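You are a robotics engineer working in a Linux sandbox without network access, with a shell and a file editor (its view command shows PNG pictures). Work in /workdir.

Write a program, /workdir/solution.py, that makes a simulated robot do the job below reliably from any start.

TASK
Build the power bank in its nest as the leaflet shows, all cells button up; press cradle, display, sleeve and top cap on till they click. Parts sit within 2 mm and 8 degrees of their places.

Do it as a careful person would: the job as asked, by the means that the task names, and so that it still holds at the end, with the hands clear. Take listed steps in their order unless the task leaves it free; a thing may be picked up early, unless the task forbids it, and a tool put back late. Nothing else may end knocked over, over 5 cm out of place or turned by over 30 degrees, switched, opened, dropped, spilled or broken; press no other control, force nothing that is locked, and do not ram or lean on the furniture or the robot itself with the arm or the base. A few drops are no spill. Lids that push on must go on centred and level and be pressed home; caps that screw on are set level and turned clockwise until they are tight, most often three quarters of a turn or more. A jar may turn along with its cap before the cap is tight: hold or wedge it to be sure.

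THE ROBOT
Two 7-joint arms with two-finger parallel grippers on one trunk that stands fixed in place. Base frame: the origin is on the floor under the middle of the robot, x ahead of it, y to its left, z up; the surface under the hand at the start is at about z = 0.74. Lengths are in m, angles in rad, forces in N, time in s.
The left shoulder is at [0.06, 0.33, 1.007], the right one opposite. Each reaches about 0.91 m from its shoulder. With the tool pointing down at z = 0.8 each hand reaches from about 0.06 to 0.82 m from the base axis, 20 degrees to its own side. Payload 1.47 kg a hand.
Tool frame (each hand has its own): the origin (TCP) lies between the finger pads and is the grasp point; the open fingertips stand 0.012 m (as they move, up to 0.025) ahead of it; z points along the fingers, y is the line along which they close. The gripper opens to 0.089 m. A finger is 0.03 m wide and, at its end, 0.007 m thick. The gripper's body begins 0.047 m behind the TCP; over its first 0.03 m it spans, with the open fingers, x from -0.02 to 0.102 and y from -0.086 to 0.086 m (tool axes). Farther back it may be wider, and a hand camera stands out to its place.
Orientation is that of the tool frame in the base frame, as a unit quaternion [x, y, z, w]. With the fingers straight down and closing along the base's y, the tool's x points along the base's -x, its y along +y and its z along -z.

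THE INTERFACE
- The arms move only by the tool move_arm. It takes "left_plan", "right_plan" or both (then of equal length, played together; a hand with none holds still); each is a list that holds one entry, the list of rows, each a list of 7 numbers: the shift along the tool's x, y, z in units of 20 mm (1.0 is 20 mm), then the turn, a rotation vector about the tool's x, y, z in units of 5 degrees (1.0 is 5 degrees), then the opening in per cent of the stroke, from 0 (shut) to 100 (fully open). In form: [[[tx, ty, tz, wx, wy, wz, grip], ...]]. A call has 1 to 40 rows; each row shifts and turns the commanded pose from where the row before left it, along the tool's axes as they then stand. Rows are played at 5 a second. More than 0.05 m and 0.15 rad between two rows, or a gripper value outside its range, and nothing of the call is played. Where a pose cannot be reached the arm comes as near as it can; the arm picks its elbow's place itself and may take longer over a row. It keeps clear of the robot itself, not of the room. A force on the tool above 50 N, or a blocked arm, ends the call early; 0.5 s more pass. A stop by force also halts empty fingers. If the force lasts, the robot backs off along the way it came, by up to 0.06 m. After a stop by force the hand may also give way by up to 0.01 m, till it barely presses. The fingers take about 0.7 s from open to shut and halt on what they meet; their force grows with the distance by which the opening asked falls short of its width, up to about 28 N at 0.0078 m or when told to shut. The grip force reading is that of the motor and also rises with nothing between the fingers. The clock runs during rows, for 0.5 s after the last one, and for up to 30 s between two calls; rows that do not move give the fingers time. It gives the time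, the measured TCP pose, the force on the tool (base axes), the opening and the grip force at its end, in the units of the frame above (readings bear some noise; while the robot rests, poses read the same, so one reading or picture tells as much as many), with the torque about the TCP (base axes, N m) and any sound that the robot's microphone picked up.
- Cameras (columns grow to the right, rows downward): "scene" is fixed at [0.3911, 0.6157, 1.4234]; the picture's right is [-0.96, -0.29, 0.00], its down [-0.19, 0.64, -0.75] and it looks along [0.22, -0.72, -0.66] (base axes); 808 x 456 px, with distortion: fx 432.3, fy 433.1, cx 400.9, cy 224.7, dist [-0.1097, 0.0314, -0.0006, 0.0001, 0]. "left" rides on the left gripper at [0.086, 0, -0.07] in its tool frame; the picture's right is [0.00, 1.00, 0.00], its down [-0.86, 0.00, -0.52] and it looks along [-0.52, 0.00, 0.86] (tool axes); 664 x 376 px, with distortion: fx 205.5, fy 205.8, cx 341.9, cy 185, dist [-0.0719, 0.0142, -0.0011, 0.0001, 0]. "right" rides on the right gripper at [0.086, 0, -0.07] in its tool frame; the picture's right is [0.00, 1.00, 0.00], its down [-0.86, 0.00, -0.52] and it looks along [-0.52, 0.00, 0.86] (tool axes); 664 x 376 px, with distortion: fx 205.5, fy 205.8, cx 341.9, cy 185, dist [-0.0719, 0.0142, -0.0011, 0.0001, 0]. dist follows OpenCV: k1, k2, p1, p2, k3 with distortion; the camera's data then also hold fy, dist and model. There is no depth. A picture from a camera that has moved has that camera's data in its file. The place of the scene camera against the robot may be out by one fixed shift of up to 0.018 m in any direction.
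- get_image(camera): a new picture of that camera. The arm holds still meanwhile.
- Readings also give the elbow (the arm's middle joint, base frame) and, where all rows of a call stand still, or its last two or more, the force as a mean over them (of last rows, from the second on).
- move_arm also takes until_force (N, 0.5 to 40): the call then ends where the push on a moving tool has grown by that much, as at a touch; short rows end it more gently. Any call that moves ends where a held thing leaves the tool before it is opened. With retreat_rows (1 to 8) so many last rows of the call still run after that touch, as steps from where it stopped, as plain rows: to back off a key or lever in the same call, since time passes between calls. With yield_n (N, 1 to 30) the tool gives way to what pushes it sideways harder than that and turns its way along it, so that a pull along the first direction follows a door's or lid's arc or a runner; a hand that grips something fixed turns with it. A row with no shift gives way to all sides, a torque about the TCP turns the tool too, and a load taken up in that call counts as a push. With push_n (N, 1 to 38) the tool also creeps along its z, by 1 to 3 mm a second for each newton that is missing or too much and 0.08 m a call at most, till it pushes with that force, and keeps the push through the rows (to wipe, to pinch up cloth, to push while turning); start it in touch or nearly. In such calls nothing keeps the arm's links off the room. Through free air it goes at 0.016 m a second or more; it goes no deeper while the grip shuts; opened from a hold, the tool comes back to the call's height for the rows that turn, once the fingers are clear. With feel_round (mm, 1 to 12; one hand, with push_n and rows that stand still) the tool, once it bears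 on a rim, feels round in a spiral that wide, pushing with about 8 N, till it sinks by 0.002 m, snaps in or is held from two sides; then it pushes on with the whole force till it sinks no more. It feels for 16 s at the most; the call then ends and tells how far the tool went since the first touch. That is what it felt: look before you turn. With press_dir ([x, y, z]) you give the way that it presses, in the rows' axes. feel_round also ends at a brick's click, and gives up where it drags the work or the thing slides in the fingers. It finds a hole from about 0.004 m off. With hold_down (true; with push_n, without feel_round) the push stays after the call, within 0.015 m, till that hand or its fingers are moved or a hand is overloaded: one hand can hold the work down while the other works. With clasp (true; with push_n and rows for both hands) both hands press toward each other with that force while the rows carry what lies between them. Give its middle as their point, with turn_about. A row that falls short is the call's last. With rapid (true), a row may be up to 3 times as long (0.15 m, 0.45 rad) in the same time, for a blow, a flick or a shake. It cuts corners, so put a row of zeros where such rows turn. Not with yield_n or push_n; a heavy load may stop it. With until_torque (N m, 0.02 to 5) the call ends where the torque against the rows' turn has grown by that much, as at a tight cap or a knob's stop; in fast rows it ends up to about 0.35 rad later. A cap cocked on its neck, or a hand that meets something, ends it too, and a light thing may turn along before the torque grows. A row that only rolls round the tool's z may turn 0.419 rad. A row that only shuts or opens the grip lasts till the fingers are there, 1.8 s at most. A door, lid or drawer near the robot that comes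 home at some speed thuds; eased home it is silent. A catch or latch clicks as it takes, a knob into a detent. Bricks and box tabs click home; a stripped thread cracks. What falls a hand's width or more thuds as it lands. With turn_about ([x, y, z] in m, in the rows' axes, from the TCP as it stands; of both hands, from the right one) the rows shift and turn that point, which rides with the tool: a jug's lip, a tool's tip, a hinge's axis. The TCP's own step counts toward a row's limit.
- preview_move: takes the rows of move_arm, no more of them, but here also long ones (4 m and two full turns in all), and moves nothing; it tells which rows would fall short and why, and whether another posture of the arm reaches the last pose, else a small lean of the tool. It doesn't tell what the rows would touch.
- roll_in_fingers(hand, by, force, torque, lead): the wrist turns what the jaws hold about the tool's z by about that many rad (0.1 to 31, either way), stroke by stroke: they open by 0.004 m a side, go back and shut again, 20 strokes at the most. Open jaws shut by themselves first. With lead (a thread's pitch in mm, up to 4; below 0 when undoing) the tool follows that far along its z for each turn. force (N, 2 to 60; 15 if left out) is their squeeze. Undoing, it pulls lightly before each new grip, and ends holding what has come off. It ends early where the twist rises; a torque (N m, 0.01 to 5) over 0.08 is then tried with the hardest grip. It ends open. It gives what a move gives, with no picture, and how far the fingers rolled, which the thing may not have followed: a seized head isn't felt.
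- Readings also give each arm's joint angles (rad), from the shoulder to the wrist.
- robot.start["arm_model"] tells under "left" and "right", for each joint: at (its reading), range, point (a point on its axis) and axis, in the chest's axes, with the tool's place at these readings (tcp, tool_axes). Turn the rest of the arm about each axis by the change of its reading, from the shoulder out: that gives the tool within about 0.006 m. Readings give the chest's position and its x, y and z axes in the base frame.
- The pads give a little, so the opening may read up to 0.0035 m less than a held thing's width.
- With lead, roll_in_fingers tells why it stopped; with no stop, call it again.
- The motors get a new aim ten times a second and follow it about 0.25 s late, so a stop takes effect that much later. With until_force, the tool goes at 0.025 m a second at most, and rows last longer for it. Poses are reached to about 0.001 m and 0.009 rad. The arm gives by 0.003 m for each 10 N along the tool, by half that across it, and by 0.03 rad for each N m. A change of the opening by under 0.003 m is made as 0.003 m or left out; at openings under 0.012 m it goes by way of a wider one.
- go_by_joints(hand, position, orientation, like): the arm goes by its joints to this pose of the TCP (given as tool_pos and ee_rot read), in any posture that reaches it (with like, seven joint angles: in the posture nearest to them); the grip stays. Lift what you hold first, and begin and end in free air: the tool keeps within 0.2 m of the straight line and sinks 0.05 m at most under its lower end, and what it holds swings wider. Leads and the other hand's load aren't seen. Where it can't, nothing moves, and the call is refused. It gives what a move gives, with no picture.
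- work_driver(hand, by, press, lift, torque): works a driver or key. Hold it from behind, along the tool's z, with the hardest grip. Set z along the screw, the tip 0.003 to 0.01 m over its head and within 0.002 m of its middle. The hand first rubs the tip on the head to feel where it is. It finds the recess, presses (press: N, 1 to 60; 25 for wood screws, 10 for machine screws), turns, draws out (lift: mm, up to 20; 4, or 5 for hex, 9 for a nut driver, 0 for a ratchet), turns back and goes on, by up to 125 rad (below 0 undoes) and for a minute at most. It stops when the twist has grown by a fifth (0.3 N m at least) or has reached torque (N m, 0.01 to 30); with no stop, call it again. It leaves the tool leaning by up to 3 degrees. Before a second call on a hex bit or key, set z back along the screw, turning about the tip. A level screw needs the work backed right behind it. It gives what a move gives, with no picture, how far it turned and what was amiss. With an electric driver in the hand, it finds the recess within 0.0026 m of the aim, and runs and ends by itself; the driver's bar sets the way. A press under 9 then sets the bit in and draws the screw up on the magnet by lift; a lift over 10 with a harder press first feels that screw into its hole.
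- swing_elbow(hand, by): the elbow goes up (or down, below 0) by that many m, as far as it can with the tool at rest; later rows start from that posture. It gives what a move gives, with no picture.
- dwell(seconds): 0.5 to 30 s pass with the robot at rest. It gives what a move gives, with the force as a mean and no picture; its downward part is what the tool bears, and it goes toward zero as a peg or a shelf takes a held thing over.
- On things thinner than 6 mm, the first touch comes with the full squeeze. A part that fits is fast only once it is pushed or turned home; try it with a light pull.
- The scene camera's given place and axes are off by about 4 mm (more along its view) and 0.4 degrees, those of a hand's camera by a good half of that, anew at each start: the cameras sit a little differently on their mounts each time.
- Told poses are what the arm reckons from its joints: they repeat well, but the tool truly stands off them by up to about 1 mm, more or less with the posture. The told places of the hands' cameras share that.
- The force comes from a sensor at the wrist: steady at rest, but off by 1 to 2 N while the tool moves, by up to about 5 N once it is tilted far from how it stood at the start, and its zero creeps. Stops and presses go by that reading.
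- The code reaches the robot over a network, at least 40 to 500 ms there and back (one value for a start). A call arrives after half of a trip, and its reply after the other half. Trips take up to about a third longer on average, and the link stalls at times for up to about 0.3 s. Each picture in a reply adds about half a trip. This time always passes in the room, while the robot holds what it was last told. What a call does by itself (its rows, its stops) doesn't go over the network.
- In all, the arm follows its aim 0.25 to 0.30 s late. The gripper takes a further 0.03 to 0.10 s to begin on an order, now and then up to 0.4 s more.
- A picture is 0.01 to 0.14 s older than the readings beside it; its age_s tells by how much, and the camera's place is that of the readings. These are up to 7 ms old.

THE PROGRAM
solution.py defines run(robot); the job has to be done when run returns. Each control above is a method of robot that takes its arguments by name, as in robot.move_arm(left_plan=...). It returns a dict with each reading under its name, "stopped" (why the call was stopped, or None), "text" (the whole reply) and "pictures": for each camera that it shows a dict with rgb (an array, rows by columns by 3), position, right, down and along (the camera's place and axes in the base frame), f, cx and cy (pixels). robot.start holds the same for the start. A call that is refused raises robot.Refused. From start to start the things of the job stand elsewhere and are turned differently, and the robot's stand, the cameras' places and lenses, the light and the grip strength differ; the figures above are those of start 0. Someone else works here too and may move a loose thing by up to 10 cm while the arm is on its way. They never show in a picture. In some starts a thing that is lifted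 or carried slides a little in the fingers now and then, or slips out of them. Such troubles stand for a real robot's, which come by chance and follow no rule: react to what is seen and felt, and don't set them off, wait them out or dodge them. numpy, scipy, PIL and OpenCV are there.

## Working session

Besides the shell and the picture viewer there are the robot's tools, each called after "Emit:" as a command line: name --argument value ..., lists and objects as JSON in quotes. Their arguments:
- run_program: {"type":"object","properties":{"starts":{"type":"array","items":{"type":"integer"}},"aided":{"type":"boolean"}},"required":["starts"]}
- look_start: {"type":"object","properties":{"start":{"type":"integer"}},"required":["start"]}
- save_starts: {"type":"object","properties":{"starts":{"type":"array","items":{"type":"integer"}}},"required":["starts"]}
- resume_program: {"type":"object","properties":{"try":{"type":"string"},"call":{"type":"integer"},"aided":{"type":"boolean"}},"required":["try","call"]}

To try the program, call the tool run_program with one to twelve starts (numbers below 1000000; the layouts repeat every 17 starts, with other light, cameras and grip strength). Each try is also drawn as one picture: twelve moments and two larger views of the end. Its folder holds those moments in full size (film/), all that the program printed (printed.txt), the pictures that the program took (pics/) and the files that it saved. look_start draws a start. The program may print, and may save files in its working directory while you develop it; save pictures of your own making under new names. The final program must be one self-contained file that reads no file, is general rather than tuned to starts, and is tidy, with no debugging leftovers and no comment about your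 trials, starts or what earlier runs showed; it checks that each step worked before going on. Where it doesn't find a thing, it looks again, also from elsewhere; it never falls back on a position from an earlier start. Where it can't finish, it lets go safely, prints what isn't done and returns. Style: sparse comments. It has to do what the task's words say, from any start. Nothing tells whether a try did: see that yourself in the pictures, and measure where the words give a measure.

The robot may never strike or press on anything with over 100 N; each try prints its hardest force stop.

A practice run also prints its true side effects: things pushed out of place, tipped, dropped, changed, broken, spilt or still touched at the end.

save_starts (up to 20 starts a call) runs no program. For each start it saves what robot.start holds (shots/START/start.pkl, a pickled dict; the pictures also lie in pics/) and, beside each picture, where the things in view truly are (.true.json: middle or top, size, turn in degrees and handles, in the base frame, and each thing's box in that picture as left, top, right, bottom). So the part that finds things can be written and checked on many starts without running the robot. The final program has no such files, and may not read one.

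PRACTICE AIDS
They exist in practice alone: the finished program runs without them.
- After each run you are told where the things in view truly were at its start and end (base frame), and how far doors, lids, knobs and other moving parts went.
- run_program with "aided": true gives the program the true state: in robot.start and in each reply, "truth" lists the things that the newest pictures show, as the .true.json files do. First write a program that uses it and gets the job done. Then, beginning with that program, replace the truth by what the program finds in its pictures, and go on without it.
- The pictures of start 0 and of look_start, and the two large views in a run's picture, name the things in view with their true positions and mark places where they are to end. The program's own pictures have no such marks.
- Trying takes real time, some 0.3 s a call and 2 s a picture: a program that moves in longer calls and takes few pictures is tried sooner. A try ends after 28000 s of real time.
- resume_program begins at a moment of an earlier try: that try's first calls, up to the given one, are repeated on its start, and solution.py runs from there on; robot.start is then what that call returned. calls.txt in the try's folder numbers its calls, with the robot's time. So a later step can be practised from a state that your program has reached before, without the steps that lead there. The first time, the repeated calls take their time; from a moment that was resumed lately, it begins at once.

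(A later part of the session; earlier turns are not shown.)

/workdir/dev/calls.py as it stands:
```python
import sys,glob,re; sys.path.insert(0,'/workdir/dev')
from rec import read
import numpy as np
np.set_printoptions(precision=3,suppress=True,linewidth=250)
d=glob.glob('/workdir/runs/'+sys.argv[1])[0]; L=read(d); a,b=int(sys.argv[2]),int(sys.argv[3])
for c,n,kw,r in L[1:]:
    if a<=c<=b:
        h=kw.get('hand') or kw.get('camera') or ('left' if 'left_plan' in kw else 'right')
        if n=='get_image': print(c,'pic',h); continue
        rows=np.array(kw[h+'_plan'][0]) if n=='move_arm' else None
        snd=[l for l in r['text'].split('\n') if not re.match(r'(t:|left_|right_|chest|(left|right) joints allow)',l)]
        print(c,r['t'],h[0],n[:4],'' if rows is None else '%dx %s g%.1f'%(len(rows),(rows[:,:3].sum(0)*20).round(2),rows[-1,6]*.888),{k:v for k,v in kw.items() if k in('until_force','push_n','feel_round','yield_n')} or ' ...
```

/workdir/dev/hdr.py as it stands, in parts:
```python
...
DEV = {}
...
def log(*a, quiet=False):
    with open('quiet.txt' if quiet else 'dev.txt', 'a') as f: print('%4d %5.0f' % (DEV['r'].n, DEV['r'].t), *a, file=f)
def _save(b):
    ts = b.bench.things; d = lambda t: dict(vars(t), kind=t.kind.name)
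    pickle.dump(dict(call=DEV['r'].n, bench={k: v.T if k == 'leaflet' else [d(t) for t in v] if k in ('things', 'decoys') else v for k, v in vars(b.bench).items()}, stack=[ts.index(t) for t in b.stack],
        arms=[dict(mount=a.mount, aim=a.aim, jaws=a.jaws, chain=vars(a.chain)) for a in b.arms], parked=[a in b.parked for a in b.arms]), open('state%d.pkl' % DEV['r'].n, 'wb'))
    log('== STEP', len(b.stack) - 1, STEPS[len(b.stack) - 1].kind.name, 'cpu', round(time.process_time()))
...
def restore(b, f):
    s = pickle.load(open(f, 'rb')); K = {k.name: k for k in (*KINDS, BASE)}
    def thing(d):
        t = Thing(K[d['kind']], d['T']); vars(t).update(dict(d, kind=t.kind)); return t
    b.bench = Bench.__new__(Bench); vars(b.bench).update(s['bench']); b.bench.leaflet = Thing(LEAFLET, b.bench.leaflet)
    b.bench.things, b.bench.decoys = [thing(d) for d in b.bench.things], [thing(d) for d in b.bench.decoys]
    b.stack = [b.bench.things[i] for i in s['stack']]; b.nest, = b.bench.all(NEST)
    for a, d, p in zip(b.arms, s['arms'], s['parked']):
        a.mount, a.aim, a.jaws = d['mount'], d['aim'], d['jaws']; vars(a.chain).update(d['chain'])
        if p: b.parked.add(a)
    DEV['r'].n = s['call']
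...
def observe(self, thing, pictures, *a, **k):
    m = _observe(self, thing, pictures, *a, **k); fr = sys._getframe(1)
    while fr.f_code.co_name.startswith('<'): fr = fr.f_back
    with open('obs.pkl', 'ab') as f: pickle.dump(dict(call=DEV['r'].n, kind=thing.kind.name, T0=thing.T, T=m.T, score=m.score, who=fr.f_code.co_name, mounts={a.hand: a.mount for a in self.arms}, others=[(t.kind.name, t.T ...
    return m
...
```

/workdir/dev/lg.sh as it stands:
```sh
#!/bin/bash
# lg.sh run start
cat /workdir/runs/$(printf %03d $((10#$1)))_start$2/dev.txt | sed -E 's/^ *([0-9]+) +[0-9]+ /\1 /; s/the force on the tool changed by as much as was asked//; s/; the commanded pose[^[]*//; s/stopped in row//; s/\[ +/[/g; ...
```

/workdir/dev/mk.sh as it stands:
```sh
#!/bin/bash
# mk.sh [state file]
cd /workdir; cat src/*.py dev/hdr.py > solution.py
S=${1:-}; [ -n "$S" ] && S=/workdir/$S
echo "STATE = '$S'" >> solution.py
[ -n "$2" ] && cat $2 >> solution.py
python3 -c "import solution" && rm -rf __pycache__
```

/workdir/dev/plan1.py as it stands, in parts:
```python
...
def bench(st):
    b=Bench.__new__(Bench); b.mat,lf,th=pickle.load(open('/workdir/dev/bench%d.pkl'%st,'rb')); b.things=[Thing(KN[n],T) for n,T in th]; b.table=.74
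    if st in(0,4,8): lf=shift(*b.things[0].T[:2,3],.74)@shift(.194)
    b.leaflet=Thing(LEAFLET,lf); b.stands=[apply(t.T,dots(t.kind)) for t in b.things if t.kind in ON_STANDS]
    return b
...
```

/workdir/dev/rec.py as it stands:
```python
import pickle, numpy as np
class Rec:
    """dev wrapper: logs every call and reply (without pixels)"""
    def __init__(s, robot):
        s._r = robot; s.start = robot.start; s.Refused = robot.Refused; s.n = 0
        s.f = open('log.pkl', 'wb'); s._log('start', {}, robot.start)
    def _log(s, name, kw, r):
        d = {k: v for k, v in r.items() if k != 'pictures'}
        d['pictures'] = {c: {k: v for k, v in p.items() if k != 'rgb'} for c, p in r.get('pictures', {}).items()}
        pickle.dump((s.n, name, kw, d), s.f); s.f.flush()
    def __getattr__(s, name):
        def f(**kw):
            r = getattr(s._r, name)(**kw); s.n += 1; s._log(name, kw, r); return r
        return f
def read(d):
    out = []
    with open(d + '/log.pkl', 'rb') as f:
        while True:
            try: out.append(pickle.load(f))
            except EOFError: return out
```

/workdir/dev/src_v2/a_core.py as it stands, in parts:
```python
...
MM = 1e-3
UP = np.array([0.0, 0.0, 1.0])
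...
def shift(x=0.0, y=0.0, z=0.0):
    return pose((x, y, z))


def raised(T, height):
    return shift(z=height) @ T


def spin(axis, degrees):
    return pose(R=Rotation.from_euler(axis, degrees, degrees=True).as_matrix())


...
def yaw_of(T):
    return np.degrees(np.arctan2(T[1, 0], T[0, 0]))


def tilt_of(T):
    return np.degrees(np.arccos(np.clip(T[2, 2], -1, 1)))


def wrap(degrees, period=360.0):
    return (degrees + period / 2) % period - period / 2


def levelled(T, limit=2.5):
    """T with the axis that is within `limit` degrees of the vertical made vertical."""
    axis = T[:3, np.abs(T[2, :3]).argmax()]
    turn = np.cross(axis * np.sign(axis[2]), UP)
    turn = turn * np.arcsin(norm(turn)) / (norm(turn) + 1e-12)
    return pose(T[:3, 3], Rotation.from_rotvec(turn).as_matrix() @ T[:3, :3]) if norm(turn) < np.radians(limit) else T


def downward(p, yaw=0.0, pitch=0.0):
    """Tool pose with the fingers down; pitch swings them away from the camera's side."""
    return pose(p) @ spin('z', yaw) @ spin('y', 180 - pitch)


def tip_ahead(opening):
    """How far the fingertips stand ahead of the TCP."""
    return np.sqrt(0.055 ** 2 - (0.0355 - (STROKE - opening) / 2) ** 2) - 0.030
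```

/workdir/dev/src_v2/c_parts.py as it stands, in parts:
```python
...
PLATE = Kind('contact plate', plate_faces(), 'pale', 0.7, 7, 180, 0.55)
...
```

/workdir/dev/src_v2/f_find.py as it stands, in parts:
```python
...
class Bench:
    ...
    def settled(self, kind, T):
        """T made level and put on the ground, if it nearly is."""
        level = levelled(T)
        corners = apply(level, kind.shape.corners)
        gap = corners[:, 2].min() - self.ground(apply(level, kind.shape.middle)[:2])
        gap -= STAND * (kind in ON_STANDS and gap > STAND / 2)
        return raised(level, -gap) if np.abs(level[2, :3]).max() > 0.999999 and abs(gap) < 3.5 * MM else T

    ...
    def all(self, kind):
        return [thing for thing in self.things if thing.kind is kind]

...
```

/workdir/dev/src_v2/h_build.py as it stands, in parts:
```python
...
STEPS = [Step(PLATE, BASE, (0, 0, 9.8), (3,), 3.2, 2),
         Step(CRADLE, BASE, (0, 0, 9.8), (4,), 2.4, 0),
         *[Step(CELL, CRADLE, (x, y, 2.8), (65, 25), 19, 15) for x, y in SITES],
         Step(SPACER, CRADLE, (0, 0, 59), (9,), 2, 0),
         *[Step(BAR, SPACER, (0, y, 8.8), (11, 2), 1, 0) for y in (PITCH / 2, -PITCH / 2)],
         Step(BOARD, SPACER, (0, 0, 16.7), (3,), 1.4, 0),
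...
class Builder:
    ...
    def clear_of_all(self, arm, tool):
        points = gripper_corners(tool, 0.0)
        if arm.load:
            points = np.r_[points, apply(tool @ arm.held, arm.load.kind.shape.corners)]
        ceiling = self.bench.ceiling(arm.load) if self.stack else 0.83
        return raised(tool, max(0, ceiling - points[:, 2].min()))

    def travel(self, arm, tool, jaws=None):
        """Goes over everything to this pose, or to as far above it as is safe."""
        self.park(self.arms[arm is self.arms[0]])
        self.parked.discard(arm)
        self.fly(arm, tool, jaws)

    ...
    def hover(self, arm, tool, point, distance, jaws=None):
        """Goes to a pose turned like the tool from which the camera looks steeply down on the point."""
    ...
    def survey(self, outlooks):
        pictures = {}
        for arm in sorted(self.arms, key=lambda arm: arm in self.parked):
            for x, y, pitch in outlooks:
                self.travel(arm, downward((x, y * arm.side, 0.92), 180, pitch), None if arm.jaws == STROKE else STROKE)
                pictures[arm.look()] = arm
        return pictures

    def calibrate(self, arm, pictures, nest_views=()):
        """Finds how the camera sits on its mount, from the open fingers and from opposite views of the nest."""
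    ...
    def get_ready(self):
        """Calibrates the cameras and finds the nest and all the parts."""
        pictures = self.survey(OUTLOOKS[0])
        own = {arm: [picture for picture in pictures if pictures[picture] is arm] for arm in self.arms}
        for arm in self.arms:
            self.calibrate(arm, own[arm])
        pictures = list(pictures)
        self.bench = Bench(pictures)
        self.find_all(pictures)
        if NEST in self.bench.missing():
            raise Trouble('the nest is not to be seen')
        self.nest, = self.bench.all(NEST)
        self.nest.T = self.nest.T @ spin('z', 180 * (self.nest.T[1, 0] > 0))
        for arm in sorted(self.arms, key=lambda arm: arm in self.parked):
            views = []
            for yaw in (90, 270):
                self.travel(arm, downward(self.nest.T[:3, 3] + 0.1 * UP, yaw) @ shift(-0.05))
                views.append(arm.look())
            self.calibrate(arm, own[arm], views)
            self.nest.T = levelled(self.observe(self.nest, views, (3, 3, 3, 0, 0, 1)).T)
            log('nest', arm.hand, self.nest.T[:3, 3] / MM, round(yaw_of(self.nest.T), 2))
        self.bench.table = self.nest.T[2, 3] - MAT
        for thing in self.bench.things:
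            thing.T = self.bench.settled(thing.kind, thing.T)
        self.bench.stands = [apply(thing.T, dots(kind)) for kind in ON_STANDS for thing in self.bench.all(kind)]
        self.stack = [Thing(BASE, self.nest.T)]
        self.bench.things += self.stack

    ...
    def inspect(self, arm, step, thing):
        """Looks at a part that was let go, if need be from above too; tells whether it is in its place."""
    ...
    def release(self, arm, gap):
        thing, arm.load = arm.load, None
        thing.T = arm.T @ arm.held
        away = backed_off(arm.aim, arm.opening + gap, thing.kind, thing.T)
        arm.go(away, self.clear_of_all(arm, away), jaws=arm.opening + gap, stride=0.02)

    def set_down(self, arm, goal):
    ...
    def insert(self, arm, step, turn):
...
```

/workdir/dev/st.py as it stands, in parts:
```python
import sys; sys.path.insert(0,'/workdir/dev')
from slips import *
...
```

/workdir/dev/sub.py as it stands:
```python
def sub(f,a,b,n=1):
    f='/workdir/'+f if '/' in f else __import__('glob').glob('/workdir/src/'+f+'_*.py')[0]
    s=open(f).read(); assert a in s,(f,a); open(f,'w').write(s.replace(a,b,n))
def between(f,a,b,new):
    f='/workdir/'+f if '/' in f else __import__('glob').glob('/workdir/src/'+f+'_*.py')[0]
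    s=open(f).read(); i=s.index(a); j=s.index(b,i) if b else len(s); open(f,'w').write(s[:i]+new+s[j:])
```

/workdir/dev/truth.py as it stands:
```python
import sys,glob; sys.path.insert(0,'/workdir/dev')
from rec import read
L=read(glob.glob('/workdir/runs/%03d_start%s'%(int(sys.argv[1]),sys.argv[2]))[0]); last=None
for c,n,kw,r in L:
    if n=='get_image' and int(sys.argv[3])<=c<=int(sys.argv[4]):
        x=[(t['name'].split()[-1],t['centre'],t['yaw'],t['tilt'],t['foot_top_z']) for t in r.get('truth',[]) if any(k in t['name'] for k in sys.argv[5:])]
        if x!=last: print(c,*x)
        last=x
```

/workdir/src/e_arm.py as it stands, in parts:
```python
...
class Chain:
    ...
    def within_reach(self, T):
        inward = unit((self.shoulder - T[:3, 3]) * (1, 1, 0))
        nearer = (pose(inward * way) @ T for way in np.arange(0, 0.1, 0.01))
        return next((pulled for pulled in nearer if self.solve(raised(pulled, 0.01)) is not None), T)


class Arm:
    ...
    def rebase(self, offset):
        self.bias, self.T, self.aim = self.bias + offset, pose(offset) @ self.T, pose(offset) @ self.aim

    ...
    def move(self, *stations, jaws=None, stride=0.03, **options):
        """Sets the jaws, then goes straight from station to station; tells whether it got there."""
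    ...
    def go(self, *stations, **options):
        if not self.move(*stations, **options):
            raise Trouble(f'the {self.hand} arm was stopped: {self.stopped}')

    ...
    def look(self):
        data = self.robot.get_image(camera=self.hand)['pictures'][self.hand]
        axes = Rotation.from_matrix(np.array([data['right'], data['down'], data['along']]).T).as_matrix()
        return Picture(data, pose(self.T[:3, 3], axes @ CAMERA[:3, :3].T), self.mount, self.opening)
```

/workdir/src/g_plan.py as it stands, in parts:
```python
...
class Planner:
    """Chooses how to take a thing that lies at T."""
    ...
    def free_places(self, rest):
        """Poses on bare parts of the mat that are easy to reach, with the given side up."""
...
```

View /tmp/a.png

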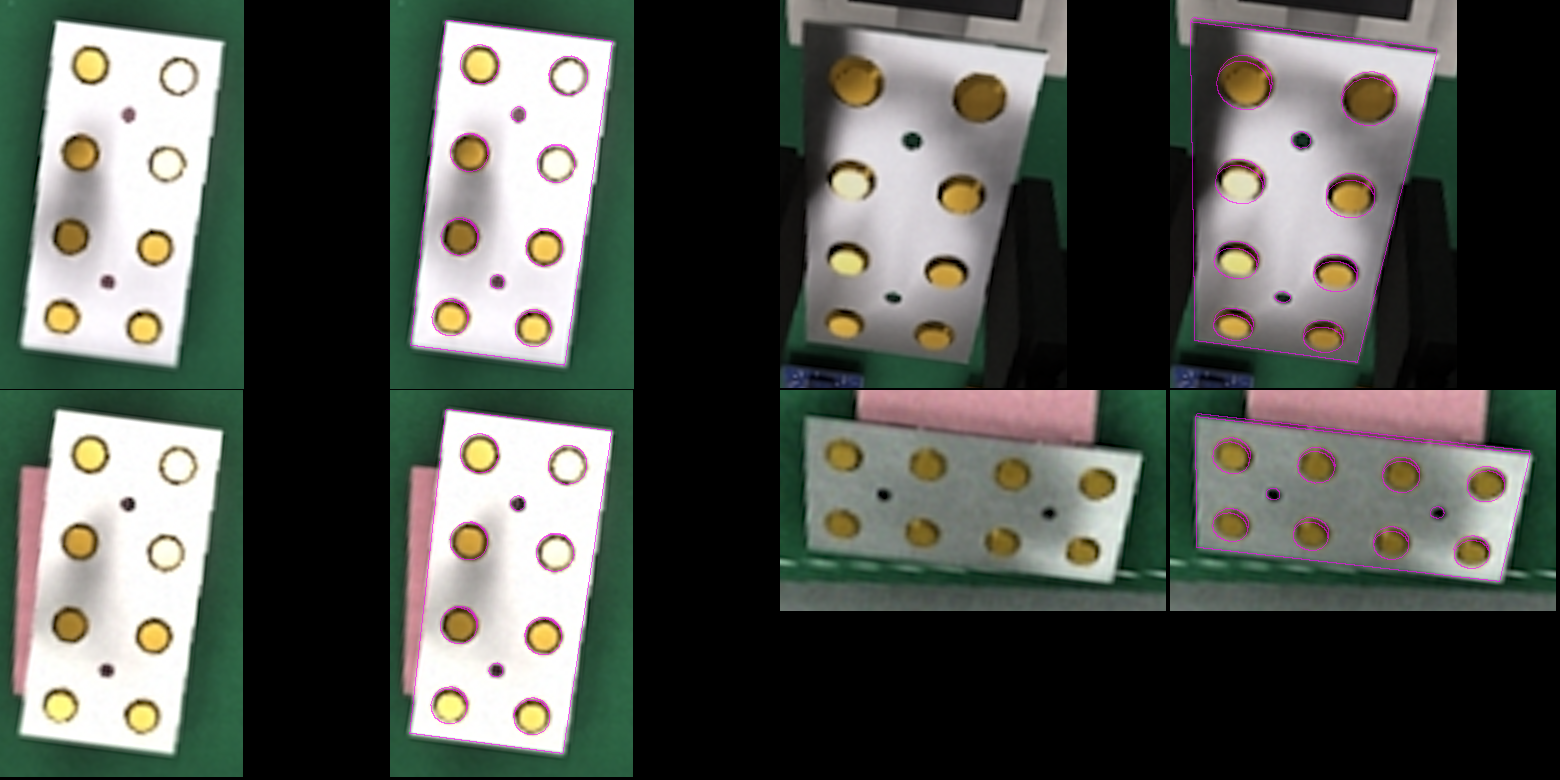

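```bash
cd /workdir && for s in 1 2 7 9; do dev/lg.sh 15 $s | grep -B9 "STEP 1 " | grep "gripped\|lower\|FEEL\|inspect"; done; python3 dev/truth.py 15 2 44 60 plate base;python3 dev/truth.py 15 6 128 135 plate;  for s in 0 1 5 6; do grep -h -B12 "STEP 1 " runs/011_start$s/dev.txt | grep -i "gripped\|lower\|feel\|down" | cut -c11-110; done; python3 dev/calls.py 015_start11 82 85;  python3 dev/truth.py 15 11 81 120 plate | cut -c1-100
```

```text
48 gripped 38.5 [-0.06 0.07] [-0.06 -0.27 0.17] [-0.2 -0.2 -0.1]
53 lower [0.2 -0.12 3.56] [-0.6 0. 0.]
54 FEEL [-1.6 0.98 1.46] [0.3 -1.3 0.5] : it sank and bears again, or is held from
56 inspect contact plate 0.75 [-0.72 -0.4 -0.06 0.59 -0.77 -0.16]
48 gripped 38.4 [0.34 0.24] [0.34 0.5 0.04] [-0.3 0. 0.1]
53 lower [0.27 -0.18 1.44] [-0.2 -0.2 0.5]
55 inspect contact plate 0.72 [-0.02 -0.34 -0.36 0.15 -0.5 0.12]
84 gripped 38.5 [-0.08 0.25] [-0.08 -0.5 0.15] [0.3 -0.2 0.3]
89 lower [0.2 0.1 1.53] [0.4 -0.3 0.4]
91 inspect contact plate 0.74 [0.07 0.11 0.07 -0.2 -0.39 -0.1]
156 gripped 38.4 [0.42 0.01] [-0.61 -0.17 -0.29] [-0.2 -0.4 -0.1]
163 lower [0.3 0.77 2.82] [-0.1 -0.2 -0.3]
165 inspect contact plate 0.76 [-0.57 0.08 0.29 0.55 -0.77 -0.28]
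45 ('plate', [0.495, 0.145, 0.755], -90.0, 0, [0.754, 0.757])
50 ('plate', [0.57, 0.07, 0.834], -90.0, 1, [0.832, 0.836])
52 ('plate', [0.57, 0.015, 0.765], -90.0, 0, [0.763, 0.766])
55 ('plate', [0.57, 0.015, 0.757], -90.0, 0, [0.756, 0.759])
128 ('plate', [0.57, 0.066, 0.765], -90.0, 1, [0.763, 0.767])
132 ('plate', [0.562, 0.065, 0.76], -91.0, 10, [0.755, 0.765])
 gripped 38.4 [-0.27 -0.42  0.33 -0.    0.   -0.15] [-0.1 -0.2  0.2]
 gripped 38.5 [-0.26 -0.22  0.31  0.08  0.08  0.07] [ 0.  -0.1  0.2]
 gripped 38.5 [-0.03  0.49 -0.01  0.08  0.08  0.16] [ 0.2 -0.4 -0.1]
 gripped 38.4 [ 0.22  0.02 -0.04  0.    0.   -0.04] [ 0.4 -0.2  0.1]
82 169.2 l move 6x [53.82 -0.16 68.39] g49.4  [484.6  95.1 787.1] [0.4, -0.1, 0.0] w50.0  stops so far: 1, the hardest at 66 N
83 170.7 l move 3x [0.   0.   9.75] g49.4 {'until_force': 5} [484.2  95.  776.8] [0.1, 0.1, 0.0] w50.0  stops so far: 1, the hardest at 66 N
84 172.4 l move 2x [0. 0. 0.] g0.0  [486.1  94.6 779.8] [1.1, 1.2, 5.0] w12.8  stops so far: 1, the hardest at 66 N
85 175.4 l move 3x [ 0.    0.   -9.75] g49.4  [483.9  95.  787.1] [0.0, 0.4, 0.0] w49.2  stops so far: 1, the hardest at 66 N
81 ('plate', [0.484, 0.095, 0.755], -89.0, 0, [0.754, 0.757])
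89 ('plate', [0.473, 0.095, 0.753], -89.0, 16, [0.746, 0.76])
```

```bash
cd /workdir && cat > /tmp/e.py <<'E'
import sys; sys.path.insert(0,'/workdir/dev')
from sub import *
between('h',"        for arm in sorted(self.arms, key=lambda arm: arm in self.parked):\n            views = []","        self.bench.table = ","""        for i, arm in enumerate(sorted(self.arms, key=lambda arm: arm in self.parked)):
            views = []
            for yaw in (90, 270):
                self.travel(arm, arm.chain.within_reach(downward(self.nest.T[:3, 3] + 0.11 * UP, yaw) @ shift(-0.05)))
                views.append(arm.look())
            self.calibrate(arm, own[arm], views)
            seen = levelled(self.observe(self.nest, views, (3, 3, 3, 0, 0, 1)).T)
            log('nest', arm.hand, seen[:3, 3] / MM, round(yaw_of(seen), 2))
            self.nest.T = self.nest.T if i else seen
            arm.rebase(self.nest.T[:3, 3] - seen[:3, 3])
""")
sub('dev/hdr.py',"dict(mount=a.mount,","dict(bias=a.bias, mount=a.mount,")
sub('dev/hdr.py',"        a.mount, a.aim, a.jaws = d","        a.rebase(d['bias']); a.mount, a.aim, a.jaws = d")
E
python3 /tmp/e.py; cat > dev/exp1.py <<'E'
def build(self):
    self.get_ready(); log.save(self)
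    arm = self.arms[0]; plate, = self.bench.all(PLATE)
    def touch(tool, name, by=3):
        arm.move(raised(tool, -by * MM), stride=1.2 * MM, until_force=2); log('touch', name, (arm.T[:3, 3] - tool[:3, 3]) / MM, arm.force, arm.opening)
    for w in (0.018, 0.036):
        tool = downward(self.nest.T[:3, 3] + (0.0098 + tip_ahead(w)) * UP, 270)
        self.travel(arm, tool, w); arm.go(raised(tool, 0.004)); touch(tool, 'base')
    def see(hold):
        self.hover(arm, plate.T @ hold, plate.top, 0.12); m = self.observe(plate, [arm.look()], (4, 4, 1, 1, 1, 5)); plate.T = self.bench.settled(PLATE, m.T); log('see', m.score, plate.T[:3, 3] / MM, tilt_of(plate.T))
    def pinch(width, z, name, steps, up=0):
        opening = width + 0.005; hold = downward((0, 0, z * MM + tip_ahead(opening)))
        if (plate.T @ hold)[1, 0] < 0: hold = hold @ spin('z', 180)
        see(hold); tool = plate.T @ hold; above = self.clear_of_all(arm, tool)
        arm.go(above, above, raised(tool, 0.005), jaws=opening); touch(tool, name)
        if up: arm.move(raised(arm.aim, up * MM))
        for d in steps:
            arm.move(jaws=width + d * MM); log('   close', d, round(arm.opening / MM, 1), (arm.T[:3, 3] - tool[:3, 3]) / MM, arm.force, arm.stopped)
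        held = inv(arm.T) @ plate.T
        arm.move(raised(arm.aim, 0.006), stride=0.003); DEV['r'].dwell(seconds=5); arm.move(arm.aim); ok = arm.opening > width - 0.0012
        log('   lifted', round(arm.opening / MM, 1), arm.stopped, ok)
        if ok: arm.load, arm.held, arm.width = plate, held, arm.opening
        else: arm.go(above, jaws=opening)
        return ok
    def back():
        arm.move(raised(arm.aim, -0.005), stride=0.003); T = plate.T; self.release(arm, 0.006); plate.T = T
    if pinch(0.0291, 1.2, 'pads on stand', (1.5, -2)): back()
    if pinch(0.0384, -0.5, 'edges on stand', (1.5, -2, -9)):
        pl = Planner(self.bench, [arm], plate); goal = next(T for T in pl.free_places(spin('z', yaw_of(plate.T))) if abs(wrap(yaw_of(T) - yaw_of(plate.T))) < 1 and T[1, 3] > -0.1)
        self.set_down(arm, goal)
        for a in ((0.0291, 1.2, 'pads', (1.5, -2)), (0.0291, 1.2, 'pads hard', (1.5, -2, -9)), (0.0384, 0, 'edges', (1.5, -2)), (0.0384, 0, 'edges pressed', (1.5, -2), -4), (0.0291, 1.2, 'pads fast', (-9,))):
            if pinch(*a): back()
        if pinch(0.0291, 1.2, 'pads', (1.5, -2), -2):
            self.insert(arm, STEPS[0]._replace(seated=1.2), spin('z', 180 * (abs(wrap(yaw_of(plate.T) - yaw_of(self.nest.T))) > 90))); self.release(arm, 0.004); self.inspect(arm, STEPS[0], plate)
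Builder.build = build
E
dev/mk.sh "" dev/exp1.py
```

```text
(no output)
```

Emit:
run_program --starts '[4,6,11]' --aided true

```text
start 4: the program ran to its end; ended at 145 s after 71 calls; force stops 0; side effects: pb contact is still touched; picture: runs/016_start4/film.png
truly, at the start (base frame, m): contact plate middle [0.545, 0.045, 0.755], turned -90.0 degrees; lithium cell middle [0.775, -0.095, 0.778], turned 146.0 degrees; lithium cell middle [0.761, -0.001, 0.778], turned -5.0 degrees; lithium cell middle [0.786, -0.193, 0.778], turned -55.0 degrees; lithium cell middle [0.692, -0.359, 0.778], turned 8.0 degrees; lithium cell middle [0.753, -0.134, 0.778], turned 126.0 degrees; lithium cell middle [0.623, -0.222, 0.778], turned 160.0 degrees; lithium cell middle [0.718, -0.127, 0.778], turned 13.0 degrees; lithium cell middle [0.606, -0.321, 0.778], turned -102.0 degrees; cell spacer middle [0.747, 0.129, 0.756], turned -40.0 degrees; contact bar middle [0.535, 0.17, 0.758], turned -90.0 degrees; contact bar middle [0.58, 0.17, 0.758], turned -90.0 degrees; charging board middle [0.65, 0.17, 0.76], turned -90.0 degrees; power button cap middle [0.688, -0.081, 0.751], turned 153.0 degrees; cell cradle middle [0.642, 0.059, 0.76], turned 158.0 degrees; charge display middle [0.646, 0.236, 0.751], turned 112.0 degrees
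truly, at the end (base frame, m): contact plate middle [0.331, 0.33, 0.981], turned 100.0 degrees; lithium cell middle [0.775, -0.095, 0.778], turned 146.0 degrees; lithium cell middle [0.761, -0.001, 0.778], turned -5.0 degrees; lithium cell middle [0.786, -0.193, 0.778], turned -55.0 degrees; lithium cell middle [0.692, -0.359, 0.778], turned 8.0 degrees; lithium cell middle [0.753, -0.134, 0.778], turned 126.0 degrees; lithium cell middle [0.623, -0.222, 0.778], turned 160.0 degrees; lithium cell middle [0.718, -0.127, 0.778], turned 13.0 degrees; lithium cell middle [0.606, -0.321, 0.778], turned -102.0 degrees; cell spacer middle [0.747, 0.129, 0.756], turned -40.0 degrees; contact bar middle [0.535, 0.17, 0.758], turned -90.0 degrees; contact bar middle [0.58, 0.17, 0.758], turned -90.0 degrees; charging board middle [0.65, 0.17, 0.76], turned -90.0 degrees; power button cap middle [0.688, -0.081, 0.751], turned 153.0 degrees; cell cradle middle [0.642, 0.059, 0.76], turned 158.0 degrees; charge display middle [0.646, 0.236, 0.751], turned 112.0 degrees
stopped: StopIteration()
stopped: Trouble('a pose is out of reach')
not done: contact plate, cradle, cell, cell, cell, cell, cell, cell, cell, cell, spacer, contact bar, contact bar, charging board, display, button, sleeve, top cap

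start 6: the program ran to its end; ended at 384 s after 175 calls; force stops 0; side effects: none; picture: runs/016_start6/film.png
truly, at the start (base frame, m): contact plate middle [0.495, 0.195, 0.755], turned -90.0 degrees; lithium cell middle [0.698, 0.216, 0.778], turned -67.0 degrees; lithium cell middle [0.715, 0.063, 0.778], turned -131.0 degrees; lithium cell middle [0.59, -0.033, 0.778], turned 87.0 degrees; lithium cell middle [0.614, -0.232, 0.778], turned -30.0 degrees; lithium cell middle [0.677, 0.022, 0.778], turned 168.0 degrees; lithium cell middle [0.723, -0.009, 0.778], turned -115.0 degrees; lithium cell middle [0.578, -0.08, 0.778], turned 116.0 degrees; lithium cell middle [0.658, -0.255, 0.778], turned 108.0 degrees; cell spacer middle [0.651, 0.136, 0.756], turned 93.0 degrees; contact bar middle [0.485, 0.32, 0.758], turned -90.0 degrees; contact bar middle [0.53, 0.32, 0.758], turned -90.0 degrees; charging board middle [0.6, 0.32, 0.76], turned -90.0 degrees; power button cap middle [0.695, 0.126, 0.751], turned -64.0 degrees; cell cradle middle [0.57, 0.195, 0.76], turned -90.0 degrees; charge display middle [0.651, 0.319, 0.751], turned -166.0 degrees
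truly, at the end (base frame, m): contact plate middle [0.495, -0.085, 0.747], turned -90.0 degrees; lithium cell middle [0.698, 0.216, 0.778], turned -67.0 degrees; lithium cell middle [0.715, 0.063, 0.778], turned -131.0 degrees; lithium cell middle [0.59, -0.033, 0.778], turned 87.0 degrees; lithium cell middle [0.614, -0.232, 0.778], turned -30.0 degrees; lithium cell middle [0.677, 0.022, 0.778], turned 168.0 degrees; lithium cell middle [0.723, -0.009, 0.778], turned -115.0 degrees; lithium cell middle [0.578, -0.08, 0.778], turned 116.0 degrees; lithium cell middle [0.658, -0.255, 0.778], turned 108.0 degrees; cell spacer middle [0.651, 0.136, 0.756], turned 93.0 degrees; contact bar middle [0.485, 0.32, 0.758], turned -90.0 degrees; contact bar middle [0.53, 0.32, 0.758], turned -90.0 degrees; charging board middle [0.6, 0.32, 0.76], turned -90.0 degrees; power button cap middle [0.695, 0.126, 0.751], turned -64.0 degrees; cell cradle middle [0.57, 0.195, 0.76], turned -90.0 degrees; charge display middle [0.651, 0.319, 0.751], turned -166.0 degrees
stopped: Trouble('the contact plate does not go in')
not done: contact plate, cradle, cell, cell, cell, cell, cell, cell, cell, cell, spacer, contact bar, contact bar, charging board, display, button, sleeve, top cap

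start 11: the program ran to its end; ended at 290 s after 139 calls; force stops 0; side effects: none; picture: runs/016_start11/film.png
truly, at the start (base frame, m): contact plate middle [0.495, 0.095, 0.755], turned -90.0 degrees; lithium cell middle [0.698, -0.074, 0.778], turned -65.0 degrees; lithium cell middle [0.67, -0.027, 0.778], turned 118.0 degrees; lithium cell middle [0.564, -0.251, 0.778], turned -117.0 degrees; lithium cell middle [0.642, -0.335, 0.778], turned 79.0 degrees; lithium cell middle [0.692, 0.016, 0.778], turned 20.0 degrees; lithium cell middle [0.643, -0.07, 0.778], turned -130.0 degrees; lithium cell middle [0.717, -0.03, 0.778], turned -160.0 degrees; lithium cell middle [0.606, -0.32, 0.778], turned -101.0 degrees; cell spacer middle [0.69, 0.087, 0.756], turned 170.0 degrees; contact bar middle [0.485, 0.22, 0.758], turned -90.0 degrees; contact bar middle [0.53, 0.22, 0.758], turned -90.0 degrees; charging board middle [0.6, 0.22, 0.76], turned -90.0 degrees; power button cap middle [0.617, -0.009, 0.751], turned -63.0 degrees; cell cradle middle [0.589, 0.123, 0.76], turned 108.0 degrees; charge display middle [0.704, 0.222, 0.751], turned 148.0 degrees
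truly, at the end (base frame, m): contact plate middle [0.684, 0.164, 0.747], turned -91.0 degrees; lithium cell middle [0.698, -0.074, 0.778], turned -65.0 degrees; lithium cell middle [0.67, -0.027, 0.778], turned 118.0 degrees; lithium cell middle [0.564, -0.251, 0.778], turned -117.0 degrees; lithium cell middle [0.642, -0.335, 0.778], turned 79.0 degrees; lithium cell middle [0.692, 0.016, 0.778], turned 20.0 degrees; lithium cell middle [0.643, -0.07, 0.778], turned -130.0 degrees; lithium cell middle [0.717, -0.03, 0.778], turned -160.0 degrees; lithium cell middle [0.606, -0.32, 0.778], turned -101.0 degrees; cell spacer middle [0.69, 0.087, 0.756], turned 170.0 degrees; contact bar middle [0.485, 0.22, 0.758], turned -90.0 degrees; contact bar middle [0.53, 0.22, 0.758], turned -90.0 degrees; charging board middle [0.6, 0.22, 0.76], turned -90.0 degrees; cell cradle middle [0.589, 0.123, 0.76], turned 108.0 degrees; charge display middle [0.704, 0.222, 0.751], turned 148.0 degrees; metal sleeve middle [0.445, -0.032, 0.769], turned -15.0 degrees
not done: contact plate, cradle, cell, cell, cell, cell, cell, cell, cell, cell, spacer, contact bar, contact bar, charging board, display, button, sleeve, top cap
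```

```bash
cd /workdir; for s in 4 6 11; do echo "## $s"; W=110 dev/lg.sh 16 $s | grep -v "close 1.5\|track\| see "; done
```

```text
## 4
34 nest right [619.53 -84.24 745.93] -90.03
42 nest left [619.92 -84.22 744.73] -90.09
42 == STEP 0 contact plate cpu 26
45 touch base [-0.12 0.02 0.37] [0. 0. 0.2] 0.0176
48 touch base [0.28 0.12 0.53] [0. 0.1 0.1] 0.0356
52 touch pads on stand [0.57 -0.89 0.48] [0.1 -0.1 1.4] 0.034
54 close -2 24.4 [0.57 -0.39 2.08] [-0.8 0.2 5.] 
57 lifted 26.7 False
62 touch edges on stand [-0.16 0.13 -3.02] [0. -0.1 -0.2] 0.044
64 close -2 38.4 [-0.26 0.13 -2.92] [-0.1 0.1 -0.1] 
65 close -9 38.4 [-0.26 0.13 -2.92] [0. 0.2 -0.2] 
68 lifted 38.4 True
68 Traceback (most recent call last):
 File "solution.py", line 1592, in run
 action()
 ~~~~~~^^
 File "solution.py", line 1684, in build
 pl = Planner(self.bench, [arm], plate); goal = next(T for T in pl.free_places(spin('z', yaw_of(plate.T))) if 
 ~~~~^^^^^^^^^^^^^^^^^^^^^^^^^^^^^^^^^^^^^^^^^^^^^^^^^^^^^^^^^^^^^^^^^^^^^^^^^^^^^^^^^^^^^^^^^^^^^^^^^^^^^^^^^
StopIteration

68 Traceback (most recent call last):
 File "solution.py", line 1592, in run
 action()
 ~~~~~~^^
 File "solution.py", line 1456, in put_aside
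 self.set_down(arm, min(places, key=lambda T: min(planner.strain(arm, T, hold), 100)
 ~~~~~~~~~~~~~^^^^^^^^^^^^^^^^^^^^^^^^^^^^^^^^^^^^^^^^^^^^^^^^^^^^^^^^^^^^^^^^^^^^^^
 + min(planner.crowding(raised(T, 4 * MM), hold, arm.width + 0.006, MM), 50)))
 ^^^^^^^^^^^^^^^^^^^^^^^^^^^^^^^^^^^^^^^^^^^^^^^^^^^^^^^^^^^^^^^^^^^^^^^^^^^^^
 File "solution.py", line 1443, in set_down
 self.travel(arm, goal @ inv(arm.held))
 ~~~~~~~~~~~^^^^^^^^^^^^^^^^^^^^^^^^^^^
 File "solution.py", line 1224, in travel
 self.fly(arm, tool, jaws)
 ~~~~~~~~^^^^^^^^^^^^^^^^^
 File "solution.py", line 1237, in fly
 raise Trouble('a pose is out of reach')
<run_path>.Trouble: a pose is out of reach

71 END cpu 27
## 6
34 nest right [569.49 65.13 745.41] -89.87
42 nest left [570.6 65.49 747.17] -89.88
42 == STEP 0 contact plate cpu 27
45 touch base [0. 0.11 0.23] [0.3 -0.4 0.3] 0.0176
48 touch base [0.7 0.21 0.49] [-0.2 -0.5 0.3] 0.0356
52 touch pads on stand [0.2 -0.6 0.94] [0.6 -0.1 -0.1] 0.0304
54 close -2 27.2 [0.6 0.6 1.74] [0.5 -0.3 4.3] 
57 lifted 27.2 False
62 touch edges on stand [0.08 0.07 -3.26] [0. -0.4 0.] 0.0432
64 close -2 38.4 [0.08 0.07 -3.26] [-0.2 -0.3 0.5] 
65 close -9 38.4 [0.18 0.07 -3.36] [-0.5 0.2 2.7] 
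68 lifted 38.4 True
72 in hand contact plate 0.43 [0.25 0.06 0.04 -0.22 0.2 0.08]
74 set down [-0.51 -0.15 -4.95] [0.6 -0.4 0.1]
79 touch pads [0.19 -0.36 0.24] [0.5 -0.1 0.5] 0.0344
81 close -2 27.2 [-0.31 -0.76 0.74] [0.3 -0.3 1.5] 
84 lifted 27.2 False
89 touch pads hard [0.15 -0.28 0.34] [0.5 -0.5 0.2] 0.0344
91 close -2 27.6 [-0.05 0.22 0.94] [0.7 -0.2 0.9] 
92 close -9 19.6 [0.65 -0.38 2.74] [0. 0. 4.] 
95 lifted 20.0 False
100 touch edges [0.54 -0.4 0.24] [0.3 -0.4 -0.2] 0.044
102 close -2 35.2 [0.24 -0.1 2.44] [-1. 0.5 3.7] 
105 lifted 34.8 False
110 touch edges pressed [0.06 -0.56 0.34] [0.6 -0.2 0.] 0.044
113 close -2 36.4 [0.96 -1.56 1.84] [1.1 -0.4 1.6] 2 (left hand): the held thing left the tool
116 lifted 36.4 False
121 touch pads fast [-0.48 0.05 0.54] [0.3 -0.4 0.5] 0.0344
122 close -9 20.0 [0.02 -0.65 2.54] [0.7 -0.4 3.3] 
125 lifted 20.4 False
130 touch pads [-1. -0.19 0.34] [0.2 0.1 0.] 0.0344
133 close -2 28.0 [0.7 -1.29 1.64] [0. 0. 5.2] 
136 lifted 28.0 True
140 in hand contact plate 0.41 [-0.16 0.01 -0. 0.06 0.12 -0.04]
142 in hand contact plate 0.46 [-1.29 -0.02 -0.14 -0.1 -1.41 -0.01] SLID 0.71 [12.44 0.06 -9.1 -0.34 4.94 0.04
143 lower [0.13 -0.13 7.08] [0.2 -0.3 0.1]
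144 FEEL [0.63 -0.33 6.98] [-1.1 -0.8 3.8] 
147 in hand contact plate 0.42 [0.93 -0.29 0.03 -0.29 -0.35 -0.37]
149 in hand contact plate 0.51 [-0.48 0.47 -0.14 0.77 -0.55 0.53] SLID 0.71 [9.91 -1.02 -5.81 0.31 4.33 0.02]
150 lower [-0.76 7.86 11.49] [-1. -1.7 3.7]
151 FEEL [1.74 10.56 11.29] [-1.5 0.6 5.7] 
154 in hand contact plate 0.39 [-0.07 -0.2 -0.02 -0.64 0.15 -0.17]
156 in hand contact plate 0.53 [0.13 -0.52 -0.13 -0.8 1.4 -0.94] SLID 0.6 [7.77 -0.81 -1.74 -2.76 2.27 -0.23]
157 lower [2.37 5.85 13.08] [-0.4 -0.9 2.1]
158 FEEL [-1.83 2.95 12.98] [1.6 -1.5 4.2] 
161 in hand contact plate 0.39 [0.02 -0.04 -0.02 -0.26 0.09 0.08]
163 in hand contact plate 0.49 [-0.11 -1.33 -0.12 0.15 0.44 -0.08]
164 lower [3.73 2.29 12.65] [-0.7 -0.1 2.1]
165 FEEL [5.33 2.69 13.15] [0.2 1. 3.4] 
166 Traceback (most recent call last):
 File "solution.py", line 1592, in run
 action()
 ~~~~~~^^
 File "solution.py", line 1689, in build
 self.insert(arm, STEPS[0]._replace(seated=1.2), spin('z', 180 * (abs(wrap(yaw_of(plate.T) - yaw_of(self.nest.
 ~~~~~~~~~~~^^^^^^^^^^^^^^^^^^^^^^^^^^^^^^^^^^^^^^^^^^^^^^^^^^^^^^^^^^^^^^^^^^^^^^^^^^^^^^^^^^^^^^^^^^^^^^^^^^
 File "solution.py", line 1504, in insert
 raise Trouble(f'the {step.kind.name} does not go in')
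<run_path>.Trouble: the contact plate does not go in

170 in hand contact plate 0.38 [0.18 -0.03 0.01 0.06 -0.22 0.01]
172 set down [-3.46 -1.05 -14.04] [0.3 -0.5 0.1]
175 END cpu 32
## 11
34 nest right [570.41 -35.18 746.77] -90.07
42 nest left [570.26 -35.01 746.2] -90.1
42 == STEP 0 contact plate cpu 27
45 touch base [0.24 0.11 0.3] [0.2 0.3 1.2] 0.0176
48 touch base [0.04 0.21 0.45] [-0.1 0.4 0.6] 0.0356
52 touch pads on stand [0.15 -0.13 0.8] [-0.3 0.5 3.1] 0.028
54 close -2 27.2 [-0.15 0.27 1.] [1.4 0.5 3.] 
57 lifted 26.8 False
62 touch edges on stand [-0.28 -0.12 -3.59] [0. 0. 0.2] 0.044
64 close -2 38.4 [-0.08 -0.12 -3.39] [0. 0. 0.3] 
65 close -9 38.4 [0.02 -0.12 -3.39] [0. 0. 0.2] 
68 lifted 38.4 True
72 in hand contact plate 0.46 [-0.17 -0.06 -0. 0.7 -0.12 -0.09]
74 set down [-0.26 0.31 -5.2] [0.3 0.1 0.3]
79 touch pads [-0. -0.2 0.1] [0.2 0.2 0.6] 0.034
81 close -2 27.6 [0.1 -0.4 0.6] [-0.8 0.2 1.7] 
84 lifted 27.2 False
89 touch pads hard [0.46 -0.28 0.3] [0. 0.2 0.8] 0.0344
91 close -2 27.2 [0.56 -0.48 0.7] [0. 0.4 1.9] 
92 close -9 20.0 [0.66 -0.48 2.3] [1.1 0. 3.7] 
95 lifted 20.4 False
100 touch edges [0.86 -0.27 0.01] [-0.1 -0.1 0.6] 0.0432
102 close -2 36.4 [1.16 -0.47 1.91] [0.5 0.1 2.6] 
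105 lifted 36.4 False
110 touch edges pressed [1.01 0.04 0.21] [0.4 0.1 0.5] 0.0432
113 close -2 37.2 [0.91 -0.46 1.41] [-3.1 0.9 8.2] 
116 lifted 36.4 False
121 touch pads fast [0.63 -0.27 0.] [-0.2 0.2 0.6] 0.0344
122 close -9 20.4 [1.23 -0.27 2.4] [-0.4 0.1 3.6] 
125 lifted 20.4 False
130 touch pads [0.54 0.15 0.2] [-0.2 0.1 0.5] 0.0344
133 close -2 28.0 [1.94 -0.25 1.6] [-0.2 0. 5.1] 
136 lifted 27.6 False
139 END cpu 28
```

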